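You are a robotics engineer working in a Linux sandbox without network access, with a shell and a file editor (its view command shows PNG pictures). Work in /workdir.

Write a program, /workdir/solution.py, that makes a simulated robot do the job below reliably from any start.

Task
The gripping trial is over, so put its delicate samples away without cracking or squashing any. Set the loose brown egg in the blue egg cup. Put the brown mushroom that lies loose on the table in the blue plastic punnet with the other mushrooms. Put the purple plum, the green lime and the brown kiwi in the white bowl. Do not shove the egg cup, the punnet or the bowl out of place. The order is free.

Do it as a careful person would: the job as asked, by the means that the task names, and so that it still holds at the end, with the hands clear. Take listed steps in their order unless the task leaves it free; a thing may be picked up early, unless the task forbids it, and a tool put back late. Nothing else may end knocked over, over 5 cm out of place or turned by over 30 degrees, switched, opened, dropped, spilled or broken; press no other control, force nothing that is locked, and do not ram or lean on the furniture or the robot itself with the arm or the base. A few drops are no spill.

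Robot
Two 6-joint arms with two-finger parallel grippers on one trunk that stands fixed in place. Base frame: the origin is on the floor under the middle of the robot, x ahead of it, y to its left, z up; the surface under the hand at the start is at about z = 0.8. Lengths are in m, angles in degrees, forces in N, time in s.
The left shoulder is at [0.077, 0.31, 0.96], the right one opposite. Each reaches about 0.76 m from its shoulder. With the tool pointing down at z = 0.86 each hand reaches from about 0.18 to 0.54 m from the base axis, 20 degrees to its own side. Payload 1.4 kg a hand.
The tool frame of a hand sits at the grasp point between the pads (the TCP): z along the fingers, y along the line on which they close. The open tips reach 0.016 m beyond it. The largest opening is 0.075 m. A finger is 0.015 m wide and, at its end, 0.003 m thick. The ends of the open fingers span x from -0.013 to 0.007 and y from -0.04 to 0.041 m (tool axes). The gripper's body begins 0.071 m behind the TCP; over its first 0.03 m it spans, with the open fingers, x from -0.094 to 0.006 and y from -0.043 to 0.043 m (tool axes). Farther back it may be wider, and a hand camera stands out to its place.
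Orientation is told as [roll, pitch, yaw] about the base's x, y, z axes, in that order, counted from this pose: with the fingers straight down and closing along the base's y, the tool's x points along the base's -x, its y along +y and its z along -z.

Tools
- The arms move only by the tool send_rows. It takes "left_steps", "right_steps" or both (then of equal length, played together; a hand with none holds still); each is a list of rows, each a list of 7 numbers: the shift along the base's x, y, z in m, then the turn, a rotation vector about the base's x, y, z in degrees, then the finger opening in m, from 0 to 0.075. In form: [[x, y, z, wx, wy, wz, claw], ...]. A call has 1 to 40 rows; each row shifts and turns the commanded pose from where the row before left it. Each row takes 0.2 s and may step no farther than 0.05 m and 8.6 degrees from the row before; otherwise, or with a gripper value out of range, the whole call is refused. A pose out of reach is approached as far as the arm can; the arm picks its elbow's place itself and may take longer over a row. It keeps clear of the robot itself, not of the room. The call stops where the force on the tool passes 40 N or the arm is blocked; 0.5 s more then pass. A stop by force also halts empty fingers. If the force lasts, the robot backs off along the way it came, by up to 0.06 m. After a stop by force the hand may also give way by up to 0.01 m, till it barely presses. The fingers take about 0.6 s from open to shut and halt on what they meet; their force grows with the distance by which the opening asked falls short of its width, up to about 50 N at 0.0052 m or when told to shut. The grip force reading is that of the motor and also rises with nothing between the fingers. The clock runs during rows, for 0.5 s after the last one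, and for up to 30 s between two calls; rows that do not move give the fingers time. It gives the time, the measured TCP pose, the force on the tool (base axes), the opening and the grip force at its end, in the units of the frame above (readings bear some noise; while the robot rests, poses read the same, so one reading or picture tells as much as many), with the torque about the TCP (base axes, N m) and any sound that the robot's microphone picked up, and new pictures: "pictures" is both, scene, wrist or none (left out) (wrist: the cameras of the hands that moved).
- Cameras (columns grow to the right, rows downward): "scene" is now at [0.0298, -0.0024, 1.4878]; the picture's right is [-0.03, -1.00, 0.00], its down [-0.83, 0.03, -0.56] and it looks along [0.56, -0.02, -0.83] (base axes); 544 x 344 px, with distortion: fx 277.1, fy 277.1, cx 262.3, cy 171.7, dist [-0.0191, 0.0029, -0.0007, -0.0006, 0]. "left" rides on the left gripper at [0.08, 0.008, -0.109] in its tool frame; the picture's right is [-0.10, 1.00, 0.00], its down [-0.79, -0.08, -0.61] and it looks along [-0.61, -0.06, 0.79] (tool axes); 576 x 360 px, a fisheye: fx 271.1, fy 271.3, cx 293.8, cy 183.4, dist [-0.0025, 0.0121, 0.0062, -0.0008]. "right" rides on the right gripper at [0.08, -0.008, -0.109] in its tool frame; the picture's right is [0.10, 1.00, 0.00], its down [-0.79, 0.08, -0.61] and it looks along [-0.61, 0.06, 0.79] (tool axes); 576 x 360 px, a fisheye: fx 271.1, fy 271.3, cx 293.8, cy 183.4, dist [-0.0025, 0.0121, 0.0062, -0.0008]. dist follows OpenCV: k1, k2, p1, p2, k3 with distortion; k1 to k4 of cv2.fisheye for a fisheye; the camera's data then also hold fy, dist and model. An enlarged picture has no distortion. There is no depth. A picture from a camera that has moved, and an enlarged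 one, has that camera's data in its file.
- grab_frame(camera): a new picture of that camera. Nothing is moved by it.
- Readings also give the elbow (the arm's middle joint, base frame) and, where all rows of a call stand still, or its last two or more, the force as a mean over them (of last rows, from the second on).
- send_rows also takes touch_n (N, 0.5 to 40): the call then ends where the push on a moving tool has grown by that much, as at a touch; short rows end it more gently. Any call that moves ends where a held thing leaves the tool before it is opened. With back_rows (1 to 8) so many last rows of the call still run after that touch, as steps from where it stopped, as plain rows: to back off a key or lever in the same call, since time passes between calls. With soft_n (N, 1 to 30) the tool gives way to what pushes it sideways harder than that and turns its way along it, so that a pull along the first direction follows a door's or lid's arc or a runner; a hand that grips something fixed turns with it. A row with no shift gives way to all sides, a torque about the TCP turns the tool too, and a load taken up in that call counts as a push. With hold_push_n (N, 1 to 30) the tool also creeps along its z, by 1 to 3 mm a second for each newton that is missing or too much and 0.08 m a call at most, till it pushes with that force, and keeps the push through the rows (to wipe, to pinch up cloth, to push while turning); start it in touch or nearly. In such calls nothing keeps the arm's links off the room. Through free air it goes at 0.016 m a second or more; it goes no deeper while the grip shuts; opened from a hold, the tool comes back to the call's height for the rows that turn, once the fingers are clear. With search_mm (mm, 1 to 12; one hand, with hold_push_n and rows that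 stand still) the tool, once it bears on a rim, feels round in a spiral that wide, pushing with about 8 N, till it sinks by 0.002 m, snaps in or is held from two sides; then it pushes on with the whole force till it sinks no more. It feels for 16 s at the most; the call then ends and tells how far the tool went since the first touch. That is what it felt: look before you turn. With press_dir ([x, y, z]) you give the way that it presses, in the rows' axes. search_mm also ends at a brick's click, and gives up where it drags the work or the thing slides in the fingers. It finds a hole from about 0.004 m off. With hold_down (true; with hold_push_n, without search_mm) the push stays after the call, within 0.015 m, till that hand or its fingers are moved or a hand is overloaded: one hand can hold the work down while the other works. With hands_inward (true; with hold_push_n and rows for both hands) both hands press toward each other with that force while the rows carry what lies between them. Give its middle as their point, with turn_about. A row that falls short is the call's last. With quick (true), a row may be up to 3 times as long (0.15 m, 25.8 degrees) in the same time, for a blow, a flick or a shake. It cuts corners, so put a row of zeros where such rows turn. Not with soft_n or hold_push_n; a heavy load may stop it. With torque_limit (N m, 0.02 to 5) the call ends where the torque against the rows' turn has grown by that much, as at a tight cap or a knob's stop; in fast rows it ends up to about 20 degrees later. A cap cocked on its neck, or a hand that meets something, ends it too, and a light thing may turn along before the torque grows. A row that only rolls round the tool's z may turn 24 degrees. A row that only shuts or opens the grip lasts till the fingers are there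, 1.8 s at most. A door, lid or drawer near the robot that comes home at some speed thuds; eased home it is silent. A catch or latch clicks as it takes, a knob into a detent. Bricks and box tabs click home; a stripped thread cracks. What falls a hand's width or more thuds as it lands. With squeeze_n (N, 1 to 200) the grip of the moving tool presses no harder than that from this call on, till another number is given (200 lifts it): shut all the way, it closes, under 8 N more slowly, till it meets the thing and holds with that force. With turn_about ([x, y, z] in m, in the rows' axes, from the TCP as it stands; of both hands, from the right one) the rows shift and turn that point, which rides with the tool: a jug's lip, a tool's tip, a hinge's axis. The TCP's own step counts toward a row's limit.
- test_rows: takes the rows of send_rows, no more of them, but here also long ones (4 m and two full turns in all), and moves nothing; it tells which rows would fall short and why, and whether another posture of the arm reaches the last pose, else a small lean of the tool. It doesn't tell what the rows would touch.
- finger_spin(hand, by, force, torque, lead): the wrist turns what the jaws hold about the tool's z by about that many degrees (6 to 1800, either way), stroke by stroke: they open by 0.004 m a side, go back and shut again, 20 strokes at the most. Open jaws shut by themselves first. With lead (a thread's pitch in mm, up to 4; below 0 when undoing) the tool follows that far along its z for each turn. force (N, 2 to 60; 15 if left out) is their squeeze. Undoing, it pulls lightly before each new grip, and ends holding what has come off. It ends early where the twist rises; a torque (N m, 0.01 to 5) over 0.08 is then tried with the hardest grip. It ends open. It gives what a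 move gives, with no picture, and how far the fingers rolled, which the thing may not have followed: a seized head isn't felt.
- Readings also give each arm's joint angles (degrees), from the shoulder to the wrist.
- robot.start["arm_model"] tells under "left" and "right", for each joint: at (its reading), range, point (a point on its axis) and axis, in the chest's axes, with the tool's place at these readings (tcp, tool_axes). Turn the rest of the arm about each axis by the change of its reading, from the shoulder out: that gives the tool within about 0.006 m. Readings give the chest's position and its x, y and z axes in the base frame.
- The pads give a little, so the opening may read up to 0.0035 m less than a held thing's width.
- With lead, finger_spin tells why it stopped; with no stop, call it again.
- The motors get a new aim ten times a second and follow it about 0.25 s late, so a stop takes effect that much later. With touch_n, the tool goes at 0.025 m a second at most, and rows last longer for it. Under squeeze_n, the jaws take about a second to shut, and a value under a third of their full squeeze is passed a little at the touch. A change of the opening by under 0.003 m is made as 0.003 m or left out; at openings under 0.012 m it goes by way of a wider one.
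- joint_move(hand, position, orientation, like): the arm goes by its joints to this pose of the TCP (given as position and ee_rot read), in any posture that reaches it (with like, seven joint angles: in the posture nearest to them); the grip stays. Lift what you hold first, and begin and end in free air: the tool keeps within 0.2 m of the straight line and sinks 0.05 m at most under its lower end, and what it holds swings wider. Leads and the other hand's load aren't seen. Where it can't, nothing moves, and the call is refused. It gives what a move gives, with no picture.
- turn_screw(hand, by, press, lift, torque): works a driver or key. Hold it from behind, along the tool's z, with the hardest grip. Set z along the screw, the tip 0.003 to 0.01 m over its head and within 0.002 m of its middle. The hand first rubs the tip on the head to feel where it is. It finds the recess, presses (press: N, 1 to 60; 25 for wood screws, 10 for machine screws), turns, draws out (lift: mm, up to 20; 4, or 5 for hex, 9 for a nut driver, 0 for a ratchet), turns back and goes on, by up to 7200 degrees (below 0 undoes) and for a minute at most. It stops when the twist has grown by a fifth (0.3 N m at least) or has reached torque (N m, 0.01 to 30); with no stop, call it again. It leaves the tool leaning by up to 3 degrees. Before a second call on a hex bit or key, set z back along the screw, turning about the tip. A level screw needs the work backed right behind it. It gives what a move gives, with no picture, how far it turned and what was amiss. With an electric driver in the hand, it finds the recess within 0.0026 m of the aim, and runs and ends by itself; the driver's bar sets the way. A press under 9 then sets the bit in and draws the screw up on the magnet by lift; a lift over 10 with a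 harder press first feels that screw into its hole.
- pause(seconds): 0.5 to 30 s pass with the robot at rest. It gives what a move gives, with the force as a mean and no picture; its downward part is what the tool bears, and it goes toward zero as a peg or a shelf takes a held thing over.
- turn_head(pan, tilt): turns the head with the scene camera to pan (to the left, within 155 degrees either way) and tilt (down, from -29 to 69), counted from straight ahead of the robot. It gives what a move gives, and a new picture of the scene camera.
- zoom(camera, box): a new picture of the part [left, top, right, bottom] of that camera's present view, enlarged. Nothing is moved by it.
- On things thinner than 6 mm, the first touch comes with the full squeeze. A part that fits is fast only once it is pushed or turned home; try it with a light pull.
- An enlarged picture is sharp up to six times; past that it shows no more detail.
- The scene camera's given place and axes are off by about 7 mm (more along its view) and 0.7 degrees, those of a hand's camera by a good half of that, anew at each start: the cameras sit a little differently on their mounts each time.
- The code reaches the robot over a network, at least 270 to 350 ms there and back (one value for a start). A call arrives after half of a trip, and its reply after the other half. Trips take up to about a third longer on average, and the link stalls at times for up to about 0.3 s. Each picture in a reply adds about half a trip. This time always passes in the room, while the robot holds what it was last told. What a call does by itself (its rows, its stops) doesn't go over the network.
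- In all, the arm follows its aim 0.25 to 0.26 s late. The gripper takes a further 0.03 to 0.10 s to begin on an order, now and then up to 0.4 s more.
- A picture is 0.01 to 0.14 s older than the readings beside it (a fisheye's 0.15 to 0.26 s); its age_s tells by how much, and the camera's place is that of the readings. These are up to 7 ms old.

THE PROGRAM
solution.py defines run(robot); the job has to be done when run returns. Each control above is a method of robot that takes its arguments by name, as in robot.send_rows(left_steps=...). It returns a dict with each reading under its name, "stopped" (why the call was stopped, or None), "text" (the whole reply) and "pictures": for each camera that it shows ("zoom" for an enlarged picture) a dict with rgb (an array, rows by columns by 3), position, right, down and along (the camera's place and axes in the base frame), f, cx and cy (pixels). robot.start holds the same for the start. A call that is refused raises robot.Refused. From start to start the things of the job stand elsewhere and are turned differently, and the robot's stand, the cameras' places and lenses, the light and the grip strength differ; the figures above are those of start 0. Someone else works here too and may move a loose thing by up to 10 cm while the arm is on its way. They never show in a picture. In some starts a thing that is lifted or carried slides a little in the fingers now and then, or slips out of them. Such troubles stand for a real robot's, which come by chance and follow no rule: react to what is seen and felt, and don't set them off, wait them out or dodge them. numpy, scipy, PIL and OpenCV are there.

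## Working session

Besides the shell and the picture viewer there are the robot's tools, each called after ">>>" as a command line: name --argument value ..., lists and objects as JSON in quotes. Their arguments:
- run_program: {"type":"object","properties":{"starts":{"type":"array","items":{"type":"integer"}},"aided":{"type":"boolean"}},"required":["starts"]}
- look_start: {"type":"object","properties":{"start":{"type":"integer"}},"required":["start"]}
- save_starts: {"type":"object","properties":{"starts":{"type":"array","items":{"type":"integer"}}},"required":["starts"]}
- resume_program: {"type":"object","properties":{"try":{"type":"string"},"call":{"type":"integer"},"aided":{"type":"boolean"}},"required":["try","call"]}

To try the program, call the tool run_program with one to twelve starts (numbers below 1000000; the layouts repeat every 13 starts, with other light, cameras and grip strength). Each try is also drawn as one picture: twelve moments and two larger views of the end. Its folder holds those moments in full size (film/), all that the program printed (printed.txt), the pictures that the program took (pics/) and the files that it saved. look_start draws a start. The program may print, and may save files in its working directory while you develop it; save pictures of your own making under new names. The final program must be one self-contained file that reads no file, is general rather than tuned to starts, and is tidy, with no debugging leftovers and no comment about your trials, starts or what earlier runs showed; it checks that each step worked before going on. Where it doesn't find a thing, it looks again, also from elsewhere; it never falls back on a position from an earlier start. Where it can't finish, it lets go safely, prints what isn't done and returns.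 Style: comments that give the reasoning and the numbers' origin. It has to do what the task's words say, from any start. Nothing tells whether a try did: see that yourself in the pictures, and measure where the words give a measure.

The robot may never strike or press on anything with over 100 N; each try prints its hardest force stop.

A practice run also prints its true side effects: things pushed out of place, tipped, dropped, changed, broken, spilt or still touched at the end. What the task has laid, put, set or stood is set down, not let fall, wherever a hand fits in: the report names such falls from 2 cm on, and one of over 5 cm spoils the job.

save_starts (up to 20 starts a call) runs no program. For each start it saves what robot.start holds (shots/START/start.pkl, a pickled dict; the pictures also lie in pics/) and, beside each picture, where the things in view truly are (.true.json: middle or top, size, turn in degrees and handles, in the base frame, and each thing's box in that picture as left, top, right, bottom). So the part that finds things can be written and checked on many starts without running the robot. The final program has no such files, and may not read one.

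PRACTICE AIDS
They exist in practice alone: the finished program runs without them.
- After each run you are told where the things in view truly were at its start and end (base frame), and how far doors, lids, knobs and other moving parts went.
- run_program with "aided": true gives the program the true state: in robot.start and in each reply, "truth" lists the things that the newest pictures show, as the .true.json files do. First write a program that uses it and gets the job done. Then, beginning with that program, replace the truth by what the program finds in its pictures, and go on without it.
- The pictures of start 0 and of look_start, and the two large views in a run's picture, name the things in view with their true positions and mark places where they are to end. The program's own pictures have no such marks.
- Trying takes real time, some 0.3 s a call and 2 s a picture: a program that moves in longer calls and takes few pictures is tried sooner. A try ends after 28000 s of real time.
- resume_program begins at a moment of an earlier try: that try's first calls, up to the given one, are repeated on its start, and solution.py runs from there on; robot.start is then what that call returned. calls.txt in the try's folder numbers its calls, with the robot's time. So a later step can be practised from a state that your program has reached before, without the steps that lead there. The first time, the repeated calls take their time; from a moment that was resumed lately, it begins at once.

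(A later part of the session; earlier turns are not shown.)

```bash
cd /workdir; cat src/c_arm.py src/d_plan.py
```

```text
# ---------------------------------------------------------------------------------------------------
# Moving
# ---------------------------------------------------------------------------------------------------

ROW_TIME = 0.2
FAST, CARRY, SLOW = 0.20, 0.11, 0.05   # top speeds in m/s: empty, loaded, and close to things
TURN_RATE = 190                        # degrees that count as one metre; keeps FAST rows under 8.6 degrees
PLAY = np.array([0.2, 0.75, 0.5, 0.35, 0.35, 0.3])   # degrees by which each joint stops short of its aim, as measured
SQUEEZE = 4.0                          # N: holds the kiwi's weight several times over, and soft food dents at 7
TILT_DOUBT = 0.07                      # radians by which the hand may be turned unnoticed, about the TCP


class Kinematics:
    """Closed-form joints of an arm: a turn, three parallel hinges, a sideways hinge and a roll."""

    def __init__(self, model, chest):
        point, axis = np.array(model["point"]) + chest, np.array(model["axis"])
        wrist = point[6] + axis[6] * ((point[5] - point[6]) @ axis[6])
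        self.base = np.array([*point[0, :2], point[1, 2]])
        self.offset = length(point[1, :2] - point[0, :2])
        self.upper, self.fore = length(point[3] - point[1]), length(point[4] - point[3])
        self.neck = length(wrist - point[4])
        self.tool = np.array(model["tool_axes"]) @ (np.array(model["tcp"]) + chest - wrist)
        # The elbow's reading where the arm is stretched.
        self.kink = model["at"][3] - np.degrees(np.arccos(unit(point[3] - point[1]) @ unit(point[4] - point[3])))
        # An elbow bent by 20 degrees leaves 8 mm of reach to spare; the turn is kept to the front.
        low, high = np.array(model["range"], float).T
        self.low = np.array([-100, low[1], self.kink + 20, low[4], low[5] - 90, low[6]])
        self.high = np.array([100, high[1], high[3], high[4], high[5] - 90, high[6]])

    def joints(self, position, axes):
        wrist = position - axes @ self.tool - self.base
        swing = np.arctan2(wrist[..., 1], wrist[..., 0])
        out = np.stack([np.cos(swing), np.sin(swing), 0 * swing], -1)
        x, z = axes[..., 0], axes[..., 2]
        side = np.arcsin(np.clip((z * np.cross(UP, out)).sum(-1), -1, 1))
        lean = np.arctan2((z * out).sum(-1), z[..., 2]) % (2 * np.pi)
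        far = length(wrist[..., :2]) - self.offset - self.neck * np.sin(lean)
        high = wrist[..., 2] - self.neck * np.cos(lean)
        cosine = (far ** 2 + high ** 2 - self.upper ** 2 - self.fore ** 2) / (2 * self.upper * self.fore)
        bend = np.arccos(np.clip(cosine, -1, 1))
        shoulder = np.arctan2(far, high) - np.arctan2(self.fore * np.sin(bend), self.upper + self.fore * np.cos(bend))
        unrolled = np.cos(lean)[..., None] * out - np.sin(lean)[..., None] * UP
        roll = np.arctan2((x * np.cross(z, unrolled)).sum(-1), (x * unrolled).sum(-1))
        elbow = bend + np.radians(self.kink)
        return np.degrees(np.stack([swing, shoulder, elbow, lean - shoulder - elbow, side, roll], -1))

    def poses(self, joints):
        swing, shoulder, elbow, pitch, side, roll = np.radians(joints).T[..., None]
        out = np.hstack([np.cos(swing), np.sin(swing), 0 * swing])

        def leaning(angle):
            return np.sin(angle) * out + np.cos(angle) * UP

        lean = shoulder + elbow + pitch
        wrist = (self.base + self.offset * out + self.upper * leaning(shoulder)
                 + self.fore * leaning(shoulder + elbow - np.radians(self.kink)) + self.neck * leaning(lean))
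        z, unrolled = np.cos(side) * leaning(lean) + np.sin(side) * np.cross(UP, out), leaning(lean + np.pi / 2)
        x = np.cos(roll) * unrolled + np.sin(roll) * np.cross(z, unrolled)
        axes = np.stack([x, np.cross(z, x), z], -1)
        return wrist + axes @ self.tool, axes


class Arm:
    """One arm.  `position` and `axes` are where the tool is believed to be: the readings, corrected by
    the `shift` and `twist` that its camera has last found."""

    def __init__(self, robot, side):
        self.robot, self.side, self.sign = robot, side, 1 if side == "left" else -1
        self.kinematics = Kinematics(robot.start["arm_model"][side], np.array(robot.start["chest position"]))
        self.shift, self.twist, self.mount = np.zeros(3), np.eye(3), np.zeros(3)
        self.located_at = None   # the reading at which shift and twist were found
        self.lead = np.zeros(6)  # degrees by which the joints' aims are ahead of their readings
        self.claw = OPEN
        self.held = None         # the Thing between the fingers, in the tool frame
        self.taken_at = None     # the reading at which it was taken
        self.parked = False
        self.read(robot.start)
        picture = Picture(robot.start["pictures"][side], arm=self)
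        self.mount, self.wood = camera_mount(picture, self), picture.wood

    def read(self, reply):
        self.read_position = np.array(reply[f"{self.side}_position"])
        self.read_axes = Rotation.from_euler("xyz", reply[f"{self.side}_ee_rot"], degrees=True).as_matrix() @ DOWN
        self.opening = reply[f"{self.side}_opening"]

    @property
    def position(self):
        return self.read_position + self.shift

    @property
    def axes(self):
        return self.twist @ self.read_axes

    def joints(self, position, axes):
        return self.kinematics.joints(position - self.shift, self.twist.T @ axes)

    def slack(self, position, axes):
        """Degrees that the tightest joint has left at these poses."""
        joints = self.joints(position, axes)
        return np.minimum(joints - self.kinematics.low, self.kinematics.high - joints).min(-1)

    def doubt(self):
        """Spread of the believed pose.  It grows on the way from where the camera last found the hand, up to
        the scene camera's error plus the arm's (12 mm), and the task's 2 to 6 degrees."""
        share = 1.0
        if self.located_at is not None:
            position, axes = self.located_at
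            way = length(self.read_position - position) + length(turn_between(axes, self.read_axes)) / TURN_RATE
            share = min(0.7, 0.2 + way)
        return share * np.array([0.012, 0.012, 0.008, 0.06, 0.06, 0.06])

    def shape(self):
        """Points of the hand and of what it holds, in the tool frame."""
        hand = hand_shape(self.opening)
        return np.vstack([hand, self.held.points(SPARSE)]) if self.held else hand

    def send(self, rows, **options):
        # A row may step 0.05 m and 8.6 degrees, and a call may have 40 rows.
        parts = 1 + np.maximum(length(rows[:, :3]) / 0.049, length(rows[:, 3:]) / 8.5).astype(int)
        rows = np.repeat(rows / parts[:, None], parts, 0)
        for first in range(0, len(rows), 40):
            steps = [[*map(float, row), float(self.claw)] for row in rows[first:first + 40]]
            self.parked = False
            reply = self.robot.send_rows(**{f"{self.side}_steps": steps}, **options)
            self.read(reply)
            # Every sample is over 35 mm thick, so fingers that are closer than 25 mm have lost it.
            if self.held and self.opening < 0.025:
                name, self.held = self.held.name, None
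                raise Setback(f"the {name} slipped out of the fingers")
            if reply["stopped"]:
                raise Setback(f"the {self.side} arm stopped: {reply['stopped']}")

    def follow(self, positions, axes, speed):
        """Go along a finely sampled path from the present pose, easing in and out.

        Through friction each joint trails its aim, so the aim leads by that play, on the side to which the
        joint is moving.  Left alone, a change of direction would cost the tool up to 15 mm.
        """
        way = np.maximum(length(np.diff(positions, axis=0)), length(turn_between(axes[:-1], axes[1:])) / TURN_RATE)
        way = np.concatenate([[0], np.cumsum(way + 1e-9)])
        t = np.linspace(0, 1, 2 + int(1.5 * way[-1] / (speed * ROW_TIME)))   # the easing peaks at 1.5 times the mean
        picks = np.interp(t * t * (3 - 2 * t) * way[-1], way, np.arange(len(way))).round().astype(int)
        joints, leads = self.joints(positions[picks], axes[picks]), [self.lead]
        for step in np.diff(joints, axis=0):
            leads.append(np.clip(leads[-1] + 6 * step, -PLAY, PLAY))
        positions, axes = self.kinematics.poses(joints + leads)
        self.lead = leads[-1]
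        self.send(np.hstack([np.diff(positions, axis=0), turn_between(axes[:-1], axes[1:])]))
        # What a joint falls short is partly chance, and partly more lead than was reckoned with.
        self.lead = self.lead + np.clip(0.4 * (joints[-1] - self.joints(self.position, self.axes)), -PLAY, PLAY)

    def line(self, position, axes=None, speed=SLOW, early=1):
        """Go straight to a pose; with `early` > 1, make the turn and the level part of the way first."""
        t = np.linspace(0, 1, 400)[:, None]
        ahead = 1 - (1 - t) ** early
        turning = turn_between(self.axes, self.axes if axes is None else axes)
        self.follow(self.position + np.hstack([ahead, ahead, t]) * (position - self.position),
                    Rotation.from_rotvec(ahead * turning, degrees=True).as_matrix() @ self.axes, speed)

    def descend(self, position, axes, within):
        """Come down on a pose, and make up for what the joints leave of the way."""
        self.line(position, axes, early=8)
        for _ in range(3):
            if length(position - self.position) < within:
                return
            self.line(position)
        if length(position - self.position) > 0.008:
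            raise Setback(f"the {self.side} hand does not get to its place")

    def height_over(self, level, axes):
        """The TCP's height at which all of the hand and its load stays above a level."""
        shape = self.shape()
        return level - (axes[..., 2, :] @ shape.T - TILT_DOUBT * length(shape)).min(-1)

    def rise(self, level, speed=CARRY):
        missing = self.height_over(level, self.axes) - self.position[2]
        if missing > 0.008:
            self.line(self.position + missing * UP, speed=SLOW if self.held else speed)

    def travel(self, position, axes, level):
        """Go to a far pose by the joints, so that it stays in reach, and pass over all that is below the level."""
        self.rise(level)
        start, goal = self.joints(self.position, self.axes), self.joints(position, axes)
        positions, turned = self.kinematics.poses(np.linspace(start, goal, 800))
        positions, turned = positions + self.shift, self.twist @ turned
        lift = np.maximum(self.height_over(level, turned) - positions[:, 2], 0)
        positions[:, 2] += np.maximum(lift - np.linspace(lift[0], lift[-1], len(lift)), 0)
        self.follow(positions, turned, CARRY if self.held else FAST)

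    def park(self, level):
        """Swing out to the side, where the arm hides nothing of the table from the head."""
        if not self.parked:
            axes = self.twist @ orientations([55 * self.sign], [12])[0]
            self.travel(self.shift + [0.26, 0.62 * self.sign, 0.98], axes, level)
            self.parked = True

    def fingers(self, claw):
        self.claw = claw
        self.send(np.zeros((1, 6)), squeeze_n=SQUEEZE)


# ---------------------------------------------------------------------------------------------------
# Choosing poses.  Costs have no unit: 1 is a slight drawback, 10 a serious one.
# ---------------------------------------------------------------------------------------------------

PAD_X = -0.002       # tool x of the middle of the pads
APPROACH_PLAY = 0.022   # by how much the fingers are wider than a thing on the way down to it
RELEASE_PLAY = 0.006    # and after letting go
DROP = 0.003            # each so much by which it is let go higher costs 1
SET_GAP = 0.003         # a thing is let go this far over its seat: about the error of the hand camera


class Terrain:
    """Distance to the nearest thing, on a grid round a place.  Things count as solid down to the table,
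    so from a pose that is clear the hand can always go straight up."""
    CELL, HALF, LEVELS, FAR = 0.002, 115, 66, 15

    def __init__(self, things, middle):
        self.corner = np.array([*(middle[:2] - self.HALF * self.CELL), TABLE])
        tops = np.full((2 * self.HALF + 1,) * 2, -1, np.float32)
        for thing in things:
            cells = (thing.points(DENSE) - self.corner) / self.CELL
            cells = cells[((cells[:, :2] > 0) & (cells[:, :2] < 2 * self.HALF)).all(1)]
            np.maximum.at(tops, tuple(cells[:, :2].round().astype(int).T), cells[:, 2])
        flat = np.minimum([gap_to(tops > level - 0.5) for level in range(self.LEVELS)], self.FAR) ** 2
        field = flat.copy()
        for down in range(1, self.FAR):
            field[down:] = np.minimum(field[down:], flat[:-down] + down ** 2)
        self.field = np.moveaxis(np.sqrt(field), 0, 2) * self.CELL

    def distance(self, points):
        cells = np.clip(((points - self.corner) / self.CELL + 0.5).astype(int), 0, np.array(self.field.shape) - 1)
        return self.field[cells[..., 0], cells[..., 1], cells[..., 2]]

    def room(self, positions, axes, shape, doubt=TILT_DOUBT):
        """For each pose of a shape: the room left to the nearest thing and to the table."""
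        points = positions[:, None] + shape @ np.swapaxes(axes, 1, 2)
        margin = doubt * length(shape)
        return (self.distance(points) - margin).min(1), (points[..., 2] - TABLE - margin).min(1)


@dataclass
class Poses:
    """Candidate poses of the tool with their costs."""
    positions: np.ndarray
    axes: np.ndarray
    costs: np.ndarray

    def where(self, kept):
        return Poses(self.positions[kept], self.axes[kept], self.costs[kept])

    def best(self, purpose):
        if not np.isfinite(self.costs).any():
            raise Setback(f"no clear pose {purpose}")
        i = self.costs.argmin()
        return self.positions[i], self.axes[i]

    def least(self):
        return self.costs.min(initial=np.inf)


def reach_cost(arm, positions, axes):
    """Poses near a joint's limit are poor, since the hand's error has yet to be made up for."""
    slack = np.minimum(arm.slack(positions, axes), arm.slack(positions + 0.07 * UP, axes) + 5)
    return np.where(slack > 2, 8 * np.exp(-slack / 7), np.inf)


def width_of(thing, axes):
    return np.ptp(axes[..., 1] @ thing.points(SPARSE).T, axis=-1)


def approach_opening(thing):
    return min(OPEN, 2 * RADII[thing.name][1] + APPROACH_PLAY)


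def grasps(arm, thing, terrain):
    """Ways to take a thing across its narrow side."""
    axes = orientations(np.arange(-180, 180, 5), np.arange(-45, 56, 5), np.arange(-21, 22, 7))
    # Taken askew, an oval thing may swing round or squirt out; up to 1.5 mm of excess width it stays.
    excess = np.maximum(width_of(thing, axes) - 2 * RADII[thing.name][1], 0)
    if thing.name != MUSHROOM:
        excess = 2 * (RADII[thing.name][0] - RADII[thing.name][1]) * (axes[:, :, 1] @ thing.axes[:, 0]) ** 2
    costs = excess / 0.0008 + (axes[:, 2, 1] / 0.18) ** 2 + ((axes[:, 2, 0] + 0.2) / 0.55) ** 2
    axes, costs = axes[excess < 0.004], costs[excess < 0.004]
    # The pads end 16 mm beyond the TCP; the thing's middle has to lie well within them.  The egg may sit
    # towards their edge, since it can only sink into the cup as far as it sticks out below the fingers.
    offsets = np.array([(x, 0, z) for x in ((-0.005, 0, 0.005) if thing.name == EGG else (0,))
                        for z in (0.001, 0.004, 0.007)])
    positions = thing.position - (offsets + [PAD_X, 0, 0]) @ np.swapaxes(axes, 1, 2)
    poses = Poses(positions.reshape(-1, 3), np.repeat(axes, len(offsets), 0),
                  (costs[:, None] + (length(offsets) / 0.008) ** 2).ravel())
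    poses.costs += reach_cost(arm, poses.positions, poses.axes)
    poses = poses.where(np.isfinite(poses.costs))
    beside, below = terrain.room(poses.positions, poses.axes, hand_shape(approach_opening(thing)))
    poses.costs += 10 * np.exp(-beside / 0.004) + 5 * np.exp(-below / 0.003)
    return poses.where((beside > 0.001) & (below > 0.0005))


def placings(arm, held, spots, axes, costs, terrain):
    """Ways to set a held thing (tool frame) down: each spot with each orientation, as low as all stays clear.

    `costs` is a table of spots by orientations.
    """
    positions = spots[:, None] - axes @ held.position
    poses = Poses(positions.reshape(-1, 3), np.tile(axes, (len(spots), 1, 1)), costs.ravel())
    poses.costs = poses.costs + reach_cost(arm, poses.positions + 0.02 * UP, poses.axes)
    poses = poses.where(np.isfinite(poses.costs))
    hand = hand_shape(width_of(held, np.eye(3)) + RELEASE_PLAY)
    # The load may brush what is beside it, so it counts as 2 mm (8 %) smaller, and by as much lower.
    load = held.position + 0.92 * (held.points(SPARSE) - held.position)
    lift = np.full(len(poses.costs), 0.064)
    for step in 0.032 / 2 ** np.arange(6):   # halving down to 1 mm
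        positions = poses.positions + (lift - step)[:, None] * UP
        clear = np.minimum(*terrain.room(positions - (SET_GAP + 0.002) * UP, poses.axes, load, 0.0)) > 0
        clear[clear] = np.minimum(*terrain.room(positions[clear], poses.axes[clear], hand, 0.035)) >= 0.002
        lift -= step * clear
    poses.positions = poses.positions + lift[:, None] * UP
    beside, below = terrain.room(poses.positions, poses.axes, hand)
    poses.costs += lift / DROP + 2 * np.exp(-beside / 0.005) + 10 * np.exp(-below / 0.008)
    return poses.where(lift < 0.06)


def grid(half_x, half_y, step):
    x, y = np.meshgrid(np.arange(-half_x, half_x + 1e-6, step), np.arange(-half_y, half_y + 1e-6, step))
    return np.column_stack([x.ravel(), y.ravel(), np.zeros(x.size)])


def bearing(arm, point):
    """Heading in degrees from the shoulder to a point."""
    way = point - arm.kinematics.base
    return np.degrees(np.arctan2(way[1], way[0]))


def egg_tilt_cost(cosine):
    """An egg that leans by up to 15 degrees still goes into the cup; beyond 30 it would stay on the rim."""
    tilt = np.degrees(np.arccos(np.minimum(np.abs(cosine), 1)))
    return np.where(tilt < 28, (tilt / 8) ** 2, np.inf)


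def cup_orientations(arm, cup):
    return orientations(bearing(arm, cup.position) + np.arange(-130, 131, 10), np.arange(-70, 71, 4), (-10, 0, 10))


def placings_in(arm, held, vessel, contents, terrain):
    """Ways to set a held thing down in its vessel."""
    heading = bearing(arm, vessel.position)
    if vessel.name == CUP:
        axes = cup_orientations(arm, vessel)
        spots = EGG_SEATS[0] * UP[None]
        costs = egg_tilt_cost(axes[:, 2] @ held.axes[:, 0])[None]
    else:
        axes = orientations(heading + np.arange(-75, 76, 15), np.arange(4, 53, 8))
        if vessel.name == BOWL:
            spots = grid(0.042, 0.042, 0.006)
            spots = spots[length(spots) < 0.046]
            # The hand reaches deepest on the far side.  So the first fruit, which takes the bottom, is put
            # on the near side, and the second leaves half of the far side to the third.
            along, across = (spots @ turn(np.radians(heading) * UP))[:, :2].T
            wish = [np.hypot(along + 0.02, across), np.hypot(along - 0.03, np.abs(across) - 0.026), 0 * along]
            costs = (wish[len(contents)][:, None] / 0.008) ** 2
            spots = spots + (PROFILE[BOWL][-1][1] + 0.021) * UP
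        else:
            spots = grid(*(np.array(PUNNET_CORE) - 0.020), 0.005) + 0.023 * UP
            # The mushroom is kept about upright, so that it does not tumble against the others.
            costs = np.zeros((len(spots), 1)) + 20 * (1 - np.abs(axes[:, 2] @ held.axes[:, 2]))
        costs = costs + 0.5 * (1 + axes[:, :, 0] @ [np.cos(np.radians(heading)), np.sin(np.radians(heading)), 0])
    poses = placings(arm, held, vessel.position + spots @ vessel.axes.T, axes, costs, terrain)
    if vessel.name == CUP:
        # The margins keep the fingers 5 mm over the rim.  Most of that is better spent on a softer landing
        # for the egg, since a touch from above cannot shove the cup.
        seats = TABLE + np.where(poses.axes[:, 2] @ held.axes[:, 0] < 0, *EGG_SEATS) - poses.axes[:, 2] @ held.position
        poses.positions[:, 2] = np.maximum(poses.positions[:, 2] - 0.003, seats + SET_GAP)
    return poses


def egg_grasps(arm, egg, cup, terrain, cup_terrain):
    """Grasps of the egg, each charged with the cost of standing it upright in the cup afterwards."""
    poses = grasps(arm, egg, terrain)
    axes = cup_orientations(arm, cup)
    seat = cup.position + EGG_SEATS[0] * UP
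    # A ball stands in for the egg here, since it is not yet known how the egg will lie in the hand.
    ends = placings(arm, Thing(FILLING, np.zeros(3)), seat[None], axes, np.zeros(len(axes)), cup_terrain)
    along = egg.axes[:, 0] @ poses.axes
    middles = np.einsum("ni,nij->nj", egg.position - poses.positions, poses.axes)
    ups = ends.axes[:, 2].T.astype(np.float32)
    poses.costs += (egg_tilt_cost(along @ ups) + middles @ ups / DROP + ends.costs).min(1, initial=np.inf)
    return poses
```

```bash
cd /workdir; sed -n 1,330p src/e_job.py
```

```text
# ---------------------------------------------------------------------------------------------------
# Finding things in a picture of the whole table
# ---------------------------------------------------------------------------------------------------

def within_reach(points):
    """The part of the table that the job can lie on: ahead of the robot and within an arm's length."""
    return (points[..., 0] > 0.25) & (np.hypot(points[..., 0] - 0.08, np.abs(points[..., 1]) - 0.31) < 0.76)


def spot_vessels(picture):
    """Rough places of the vessels: where their colour, laid out on a map of the table, fills their shape
    and not its surroundings."""
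    cell = 0.005
    x, y = np.mgrid[0.2:0.95:cell, -0.9:0.9:cell]
    patch = cell * (np.indices((57, 57)) - 28)
    radius = np.hypot(*patch)

    def match(name, mask, height, inside, around):
        places = np.dstack([x, y, np.full_like(x, TABLE + height)])
        u, v = np.moveaxis(picture.pixels(places).astype(np.float32), 2, 0)
        laid_out = cv2.remap(mask.astype(np.float32), u, v, cv2.INTER_LINEAR)
        score = cv2.filter2D(laid_out, -1, inside / inside.sum() - around / around.sum()) * within_reach(places)
        return score.max(), Thing(name, places.reshape(-1, 3)[score.argmax()] - height * UP)

    blue, punnets = picture.blue(), []
    solid = filled(blue, 0.008 * picture.scale([0.6, 0.0, TABLE]))   # the mushrooms included
    for heading in np.radians(np.arange(-90, 90, 10)):
        axes = turn(heading * UP)
        beyond = (np.abs(np.tensordot(patch, axes[:2, :2], (0, 0))) - PUNNET_CORE).max(2) - 0.015
        score, punnet = match(PUNNET, solid, 0.046, beyond < 0, np.abs(beyond - 0.025) < 0.015)
        punnets.append((score, replace(punnet, axes=axes)))
    bowl = match(BOWL, picture.white(), 0.066, np.abs(radius - 0.062) < 0.012, np.abs(radius - 0.090) < 0.010)
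    found = {thing.name: thing for score, thing in (max(punnets, key=lambda pair: pair[0]), bowl) if score > 0.4}
    if PUNNET in found:
        blue &= gap_to(picture.cover(found[PUNNET].points(SPARSE))) > 0.008 * picture.scale(found[PUNNET].position)
    score, cup = match(CUP, blue, 0.020, radius < 0.024, np.abs(radius - 0.050) < 0.010)
    return {**found, CUP: cup} if score > 0.25 else found


def lies_in(picture, lump, vessel):
    """Whether a lump is where something in the vessel would show."""
    if vessel.name == CUP:   # only what is in the cup can cover its mouth
        mouth = picture.pixels(vessel.position + RIM[CUP] * UP)
        return length(mouth - lump.middle) < lump.radius
    height = 0.048 if vessel.name == BOWL else 0.025
    off = ((picture.on_level(lump.middle, TABLE + height) - vessel.position) @ vessel.axes)[:2]
    return length(off) < 0.062 if vessel.name == BOWL else (np.abs(off) < np.array(PUNNET_CORE) + 0.008).all()


def spot_loose(picture, vessels, last_seen):
    """Rough places of the things that lie on the table."""
    lumps, middles = [], []
    for lump in picture.lumps(picture.produce(), 0.011 * picture.scale([0.75, 0.0, TABLE])):
        middle = picture.on_level(lump.middle, TABLE + 0.023)
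        if within_reach(middle) and not any(lies_in(picture, lump, vessel) for vessel in vessels):
            lumps.append(lump)
            middles.append(middle)
    # All five show a circle of about 23 mm radius, unless they are partly hidden.  Egg and mushroom are
    # alike in the shade, so it also counts that things mostly stay where they were.
    costs = [[picture.tint_misfit(lump.mask, name) + (np.log(lump.radius / picture.scale(middle) / 0.023) / 0.2) ** 2
              + min((length(middle - last_seen.get(name, middle)) / 0.03) ** 2, 5)
              for lump, middle in zip(lumps, middles)] for name in HOME]
    names = list(HOME)
    return {names[i]: Thing(names[i], middles[j]) for i, j in assign(costs, 24).items()}


def spot_mushrooms(picture, punnet, let_go):
    """What is in the punnet.  The mushrooms are all alike, but no other can be where ours was let go."""
    mouth = lathe([(0.006, RIM[PUNNET])], 0.01, PUNNET_CORE) @ punnet.axes.T + punnet.position
    lumps = picture.lumps(picture.cover(mouth) & ~picture.blue() & ~picture.hand,
                          0.008 * picture.scale(punnet.position))
    middles = [picture.on_level(lump.middle, TABLE + 0.019) for lump in lumps]
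    return [Thing(MUSHROOM if length((middle - let_go)[:2]) < 0.035 else FILLING, middle) for middle in middles]


def spot_egg(picture, cup):
    """What is in the egg cup."""
    lumps = picture.lumps(picture.produce(), 0.010 * picture.scale(cup.position))
    if any(lies_in(picture, lump, cup) and picture.tint_misfit(lump.mask, EGG) < 30 for lump in lumps):
        return [Thing(EGG, cup.position + EGG_SEATS[1] * UP, turn([0, -np.pi / 2, 0]))]
    return []


def spot_fruit(picture, bowl):
    """What is in the bowl.  The fruits touch and hide each other, so each pixel goes to the nearest hue."""
    names = [name for name in HOME if HOME[name] == BOWL]
    mouth = picture.cover(bowl.position + lathe([(0.070, RIM[BOWL]), (0.045, RIM[BOWL] + 0.016)], 0.01))
    scale = picture.scale(bowl.position + 0.04 * UP)
    rim = bowl.points(COLOURED)
    near_rim = np.zeros(picture.size, np.uint8)
    for pixel in picture.pixels(rim[(rim - bowl.position)[:, :2] @ (picture.origin - bowl.position)[:2] > 0]):
        cv2.circle(near_rim, pixel.round().astype(int), round(0.005 * scale), 1, -1)
    nearest = np.argmin([np.hypot(picture.red - TINT[name][1], (picture.yellow - TINT[name][2]) / 2)
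                         for name in names], 0)
    produce, found = picture.produce() & mouth, []
    for i, name in enumerate(names):
        # Where two colours meet, a thin seam may look like the third.
        mask = cv2.morphologyEx((produce & (nearest == i)).astype(np.uint8), cv2.MORPH_OPEN, disc(0.003 * scale))
        mask = filled(main_parts(mask > 0, 0.3), 0.003 * scale)
        if mask.sum() < 0.15 * np.pi * (0.024 * scale) ** 2:
            continue
        # A fruit's middle is 32 mm up in the bottom of the bowl, and 52 mm where it leans on the wall.
        thing = Thing(name, picture.on_level(np.argwhere(mask).mean(0)[::-1], TABLE + 0.042))
        if outline := picture.outline(mask, near_rim > 0):
            fits = [fit([replace(thing, axes=turn(heading * UP), outlines=(outline,))],
                        [[0.015, 0.015, 0.008, 0.4, 0.4, 0.4]]) for heading in np.radians([0, 60, 120])]
            thing = min(fits, key=lambda result: result.cost).things[0]
        # A glossy fruit mirrors the bowl at its edge, so it looks up to 10 % smaller and farther than it is.
        # It lies where on its line of sight it just touches the bowl or another fruit.
        nearer = np.arange(-0.005, 0.04, 0.001)
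        places = thing.position + nearer[:, None] * unit(picture.origin - thing.position)
        gaps = Terrain([bowl, *found], bowl.position).distance(places) - RADII[name][2]
        costs = (gaps / 0.002) ** 2 + (nearer / 0.012 - (name != KIWI)) ** 2
        found.append(replace(thing, position=places[costs.argmin()]))
    return found


# ---------------------------------------------------------------------------------------------------
# The job
# ---------------------------------------------------------------------------------------------------

ATTEMPTS = 6   # for each thing


class Job:
    def __init__(self, robot):
        self.robot = robot
        self.arms = [Arm(robot, side) for side in ("left", "right")]
        self.things = {}      # by name: the vessels, and what lies loose on the table
        self.contents = {}    # by vessel: what is in it, told from its foot
        self.measured = {}    # rough place and fitted shape of each thing that has been left alone since
        self.last_seen = {}   # places
        self.handled = set()  # things that have been picked up
        self.astray = []      # names of things that were missed at their place, in that order
        self.overview = None
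        self.egg_turns = 0

    # ----- what is where ---------------------------------------------------------------------------

    def done(self):
        return {thing.name for contents in self.contents.values() for thing in contents} & set(HOME)

    def everything(self, but=None):
        things = [thing for thing in self.things.values() if thing.name != but]
        for name, contents in self.contents.items():
            if vessel := self.things.get(name):
                things += [thing.out_of(vessel.position, np.eye(3)) for thing in contents]
        return things

    def level(self):
        """A height 15 mm over everything, wherever it may have been moved."""
        return 0.015 + max([thing.points(SPARSE)[:, 2].max() for thing in self.everything()] + [TABLE + RIM[BOWL]])

    def close_up(self, picture, things):
        """An enlarged picture of these things, or the picture itself if they nearly fill it."""
        pixels = picture.pixels(np.vstack([thing.points(SPARSE) for thing in things]))
        margin = 0.014 * picture.scale(things[0].position)
        low, high = np.clip([pixels.min(0) - margin, pixels.max(0) + margin], 0, picture.size[::-1])
        if (high - low).max() > 0.85 * picture.size[0] or (high - low).min() < 8:
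            return picture
        reply = self.robot.zoom(camera=picture.arm.side if picture.arm else "scene",
                                box=[int(value) for value in (*low, *high)])
        return Picture(reply["pictures"]["zoom"], picture.wood, picture.arm)

    def measure(self, picture, rough):
        """Fit the shapes of newly spotted things to enlarged pictures, unless they still lie as they did."""
        for name, guess in rough.items():
            if name in self.things:
                continue
            if name not in self.measured or length(self.measured[name][0] - guess.position) > 0.004:
                near = self.close_up(picture, [guess])
                outline = recognise(near, list({**rough, **self.things}.values()), 0.03).get(name)
                thing = best_lie(replace(guess, outlines=(outline,)), 0.015).things[0] if outline else guess
                self.measured[name] = guess.position, thing
            self.things[name] = self.measured[name][1]

    def inspect(self, name, picture):
        """Note what is in a vessel.  What was seen in it before and does not show now is taken to be hidden."""
        vessel, carried = self.things[name], self.handled - set(self.things)
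        picture = self.close_up(picture, [vessel])
        if name == PUNNET:
            found = spot_mushrooms(picture, vessel, self.last_seen[MUSHROOM] if MUSHROOM in carried else np.inf)
        else:
            found = (spot_egg if name == CUP else spot_fruit)(picture, vessel)
        found = [thing.into(vessel.position, np.eye(3)) for thing in found if thing.name in {*carried, FILLING}]
        names = {thing.name for thing in found}
        self.contents[name] = found + [thing for thing in self.contents.get(name, []) if thing.name not in names]

    def views(self):
        """Pictures of the table: from the head with the arms out of the way, then from each hand, held high,
        looking ahead and across."""
        for arm in self.arms:
            arm.park(self.level())
        self.overview = Picture(self.robot.turn_head(pan=0, tilt=52)["pictures"]["scene"])
        yield self.overview
        for arm in self.arms:
            for x, heading, pitch in ((0.42, 0, 20), (0.52, -55, 35)):
                axes = orientations([heading * arm.sign], [pitch])[0]
                arm.travel(np.array([x, 0.28 * arm.sign, 1.0]), axes, self.level())
                yield self.look(arm)
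            arm.park(self.level())

    def survey(self):
        """Look from one place after another, until each thing is seen on the table or in its vessel."""
        for picture in self.views():
            if picture is self.overview:
                self.things = {}
            self.measure(picture, spot_vessels(picture))
            vessels = [name for name in VESSELS if name in self.things]
            loose = spot_loose(picture, [self.things[name] for name in vessels], self.last_seen)
            if picture is self.overview:   # what lies on the table is in no vessel, whatever was believed
                for contents in self.contents.values():
                    contents[:] = [thing for thing in contents if thing.name not in loose]
            self.measure(picture, {name: thing for name, thing in loose.items() if name not in self.done()})
            self.last_seen.update({name: thing.position for name, thing in self.things.items()})
            for name in vessels:
                lost = self.handled - self.done() - set(self.things)
                if name not in self.contents or name in map(HOME.get, lost):
                    self.inspect(name, picture)
            if self.done() | set(self.things) >= {*HOME, *VESSELS}:
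                return

    def fit_hand(self, arm, outlines, focus=None):
        """How the hand's believed pose and the things' places have to change to agree with these outlines."""
        seen = [replace(thing, outlines=(outlines[name], *thing.outlines[:2 * (name == focus)]))
                for name, thing in self.things.items() if name in outlines]
        if not seen:
            return Fit([], [], np.zeros(3), np.eye(3), 0.0)
        # The scene camera places things against each other to about 3 mm.
        return fit(seen, [resting_spread(thing.name, 0.003) for thing in seen], arm.position, arm.doubt())

    def look(self, arm, focus=None):
        """Find the hand among the things with its own camera; measure the focus, and what it holds, closely."""
        data = self.robot.grab_frame(camera=arm.side)["pictures"][arm.side]
        wide = Picture(data, arm.wood, arm)
        # A first, generous search tells where the things seem to be from this hand.
        rough = self.fit_hand(arm, recognise(wide, self.everything(), 0.025 + 3 * arm.doubt()[0]))
        seeming = [thing.into(arm.position + rough.shift, rough.twist).out_of(arm.position, np.eye(3))
                   for thing in self.everything()]
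        outlines = recognise(wide, seeming, 0.02)
        subjects = [thing for thing in seeming if thing.name == focus] + ([wide.held] if wide.held else [])
        if subjects:
            near = self.close_up(wide, subjects)
            coloured = recognise(near, seeming, 0.02)
            others = [thing for thing in seeming if thing.name in self.things] + subjects
            for thing in subjects:
                if outline := sharpened(near, thing, coloured.get(thing.name, outlines.get(thing.name)), others):
                    outlines[thing.name] = outline
        if arm.held:
            self.measure_held(arm, outlines.get(arm.held.name))

        result = self.fit_hand(arm, outlines, focus)
        arm.shift, arm.twist = arm.shift + result.shift, result.twist @ arm.twist
        arm.wood, arm.located_at = wide.wood, (arm.read_position, arm.read_axes)
        seen = {thing.name: thing for thing, miss in zip(result.things, result.misses) if miss < 0.002}
        self.things.update({name: replace(thing, outlines=self.things[name].outlines) for name, thing in seen.items()})
        if focus:
            if focus not in seen:
                self.miss(focus)
            self.things[focus] = best_lie(seen[focus], 0.0005).things[0] if focus in HOME else seen[focus]
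        picture = Picture(data, arm.wood, arm)
        if focus in HOME:
            self.check_neighbours(picture, focus, seen)
        return picture

    def miss(self, name):
        self.astray.append(name)
        raise Setback(f"the {name} is not where it was")

    def check_neighbours(self, picture, focus, seen):
        """A neighbour that has been moved may now be in the hand's way.  The head sees what the hand does not."""
        scene = Picture(self.robot.grab_frame(camera="scene")["pictures"]["scene"], self.overview.wood)
        for name, thing in self.things.items():
            # 0.1 m for the move, and 0.25 m for the hand and a vessel.  A doubt that keeps coming is false.
            if name not in seen and length(thing.position - self.things[focus].position) < 0.35:
                vacancy = max(picture.vacancy(thing), scene.vacancy(thing) - self.overview.vacancy(thing))
                if vacancy > 0.3 and self.astray.count(name) < 2:
                    self.miss(name)

    @staticmethod
    def measure_held(arm, outline):
        """A held thing may have slid along the pads, or swung about the line between them."""
        if outline:
            outline = replace(outline, origin=(outline.origin - arm.position) @ arm.axes, rays=outline.rays @ arm.axes)
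            result = fit([replace(arm.held, outlines=(outline,))], [[0.005, 0.001, 0.005, 0.12, 0.12, 0.12]])
            if result.misses[0] < 0.002:
                arm.held = result.things[0]

    # ----- taking and putting ----------------------------------------------------------------------

    def go_over(self, arm, position, axes, focus):
        """Travel to above a pose, a little back along the fingers, from where the camera sees the place."""
        lookout = position - 0.04 * axes[:, 2]
        lookout[2] = max(position[2] + 0.05, arm.height_over(self.level(), axes))
        if focus == BOWL:
            lookout[2] = max(lookout[2], BOWL_VIEW + 0.025 - axes[2] @ CAMERA)
        arm.travel(lookout, axes, self.level())

    def approach(self, arm, focus, plan, standoff, within):
        """Bring the hand to the best pose of a plan, which is made anew after each look.

        The last look is taken from `standoff` right above the pose, so that little can go astray after it.
        With no standoff, the look from above everything has to do.
        """
        purpose = f"at the {focus or 'table'}"
        position, axes = plan().best(purpose)
        self.go_over(arm, position, axes, focus)
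        for _ in range(6):
            self.look(arm, focus)
            poses = plan()
            # A change of mind has to pay for itself.
            poses.costs += (np.minimum((length(turn_between(axes, poses.axes)) / 9) ** 2, 8)
                            + np.minimum((length(poses.positions - position) / 0.012) ** 2, 4))
            position, axes = poses.best(purpose)
            way, turning = position + standoff * UP - arm.position, length(turn_between(arm.axes, axes))
            if turning > 20 or length(way[:2]) > 0.06:
                self.go_over(arm, position, axes, focus)
            elif not standoff or (length(way) < 0.012 and turning < 8):
                arm.descend(position, axes, within)
                return
            else:
                if length(way[:2]) > 0.015:
                    arm.rise(self.level())
                arm.line(position + standoff * UP, axes, CARRY, early=8)
        raise Setback(f"the hand does not come to rest {purpose}")

    def terrain(self, name, but=None):
        return Terrain(self.everything(but), self.things[name].position)
```

```bash
cd /workdir; sed -n '331,$p' src/e_job.py
```

```text
    def grasps(self, arm, name):
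        return grasps(arm, self.things[name], self.terrain(name, but=name))

    def egg_grasps(self, arm):
        return egg_grasps(arm, self.things[EGG], self.things[CUP], self.terrain(EGG, but=EGG),
                          self.terrain(CUP, but=EGG))

    def placings(self, arm, held):
        home = HOME[held.name]
        return placings_in(arm, held, self.things[home], self.contents[home], self.terrain(home, but=held.name))

    def take(self, arm, name, plan):
        self.measured.pop(name, None)
        arm.claw = approach_opening(self.things[name])
        self.approach(arm, name, plan, 0.035, 0.004)
        arm.fingers(0.0)
        arm.taken_at = arm.read_position, arm.read_axes
        thing = self.things.pop(name).into(arm.position, arm.axes)
        # The pads give by up to 3.5 mm.  Much less than that means a grip on the very edge, or on nothing.
        if not -0.009 < arm.opening - width_of(thing, np.eye(3)) < 0.006:
            raise Setback(f"the fingers closed to {arm.opening * 1000:.0f} mm on the {name}")
        thing.position[1] = 0   # the pads centre it
        arm.held = thing
        self.handled.add(name)
        arm.rise(self.level())

    def release(self, arm):
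        self.last_seen[arm.held.name] = arm.held.out_of(arm.position, arm.axes).position
        arm.held = None
        arm.fingers(min(OPEN, arm.opening + RELEASE_PLAY + 0.002))
        arm.rise(self.level(), SLOW)

    def put(self, arm):
        # The bowl is roomy and has to be seen from high up.  The cup is only 3 mm wider than the egg.
        home = HOME[arm.held.name]
        standoff, within = {BOWL: (0.0, 0.005), PUNNET: (0.035, 0.003), CUP: (0.024, 0.002)}[home]
        self.approach(arm, home, lambda: self.placings(arm, arm.held), standoff, within)
        position, axes = arm.position, arm.axes
        self.release(arm)
        if home == BOWL:   # fruit rolls, and only from above can the room for the next one be measured
            arm.claw = OPEN
            self.go_over(arm, position, axes, BOWL)
            self.inspect(BOWL, self.look(arm, BOWL))

    def free_spot(self, arm, was):
        """A place of bare wood, well inside the table's edge and the arm's reach, near where a thing was."""
        spots = grid(0.25, 0.4, 0.01) + [0.5, was.position[1], TABLE]
        picture = self.overview
        bare = picture.bare() | (gap_to(picture.cover(was.points(SPARSE))) < 4)
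        u, v = np.clip(picture.pixels(spots), 0, np.array(picture.size[::-1]) - 1).astype(int).T
        clear = gap_to(~ndimage.binary_closing(bare, iterations=2))[v, u] / picture.scale(was.position)
        apart = np.min([length(spots[:, None, :2] - thing.points(SPARSE)[::5, :2]).min(1)
                        for thing in self.everything()], 0)
        # With the tool pointing down, the arm has most freedom about 0.42 m from its shoulder.
        costs = (((length((spots - arm.kinematics.base)[:, :2]) - 0.42) / 0.05) ** 2
                 + 30 * np.exp(-clear / 0.018) + 30 * np.exp(-apart / 0.03) + length(spots - was.position) / 0.04)
        if HOME[was.name] in self.astray[-1:]:   # it may now stand anywhere within 0.1 m of where it was
            costs += 20 * (length(spots[:, None] - self.things[HOME[was.name]].points(SPARSE)[::5]).min(1) < 0.14)
        return spots[(costs + 100 * (clear < 0.025)).argmin()]

    def lay_down(self, arm, was):
        """Set the held thing on the table.  An egg is laid across the arm: so it is easiest to stand up."""
        spot = self.free_spot(arm, was) + 0.016 * UP
        axes = orientations(bearing(arm, spot) + np.arange(-130, 131, 5), np.arange(-40, 56, 5), (-14, -7, 0, 7, 14))

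        def plan():
            lie = axes @ arm.held.axes
            if was.name == EGG:
                outward = unit((spot - arm.kinematics.base) * [1, 1, 0])
                costs = ((lie[:, 2, 0] + 0.17) / 0.15) ** 2 + (lie[:, :, 0] @ outward / 0.3) ** 2
            else:
                costs = 60 * (1 - lie[:, 2] @ was.axes[2])
            return placings(arm, arm.held, spot[None], axes, costs[None], Terrain(self.everything(), spot))

        self.approach(arm, None, plan, 0.03, 0.004)
        self.release(arm)

    def put_back(self, arm):
        """The last resort: at the readings at which a thing was taken it is back on the table."""
        position, axes = arm.taken_at[0] + arm.shift + SET_GAP * UP, arm.twist @ arm.taken_at[1]
        self.go_over(arm, position, axes, None)
        arm.line(position, axes, early=8)
        self.release(arm)

    def cost_with(self, arm, name):
        if name == EGG:
            return self.egg_grasps(arm).least()
        poses = self.grasps(arm, name)
        if not np.isfinite(poses.least()):
            return np.inf
        return poses.least() + self.placings(arm, self.things[name].into(*poses.best(name))).least()

    def move(self, name):
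        """One attempt to put a thing in its vessel, or to lay the egg so that it can be."""
        was, upend = self.things[name], name == EGG
        costs = [self.cost_with(arm, name) for arm in self.arms]
        if upend and min(costs) > 22 + 15 * self.egg_turns:
            upend, costs = False, [self.grasps(arm, name).least() for arm in self.arms]
            self.egg_turns += 1
        if not np.isfinite(min(costs)):
            raise Setback(f"neither hand has a clear way to the {name}")
        arm = self.arms[int(np.argmin(costs))]
        try:
            self.take(arm, name, lambda: self.egg_grasps(arm) if upend else self.grasps(arm, name))
            if upend or name != EGG:
                self.put(arm)
        finally:
            self.free_hand(arm, was)

    def free_hand(self, arm, was):
        """Leave the hand empty, open and over everything."""
        try:
            if arm.held:
                self.lay_down(arm, was)
        finally:
            if arm.held:
                self.put_back(arm)
            elif arm.claw == 0:
                arm.fingers(approach_opening(was))
            arm.rise(self.level())

    def work(self):
        attempts = dict.fromkeys(HOME, 0)
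        while True:
            self.survey()
            # What has failed waits for the others, which may be in its way.  The egg is last by HOME's
            # order: the hand has to swing low and wide to stand it up.
            waiting = [name for name in HOME if {name, HOME[name]} <= set(self.things) and attempts[name] < ATTEMPTS]
            if not waiting:
                return
            name = min(waiting, key=lambda name: attempts[name] // 2)
            attempts[name] += 1
            try:
                self.move(name)
            except Setback as setback:
                print(f"{setback}; looking again")


def run(robot):
    job = Job(robot)
    try:
        job.work()
    except (Setback, robot.Refused) as trouble:
        print(f"cannot go on: {trouble}")
    for name, home in HOME.items():
        print(f"the {name} is in the {home}" if name in job.done() else f"NOT DONE: the {name} is not in the {home}")
```

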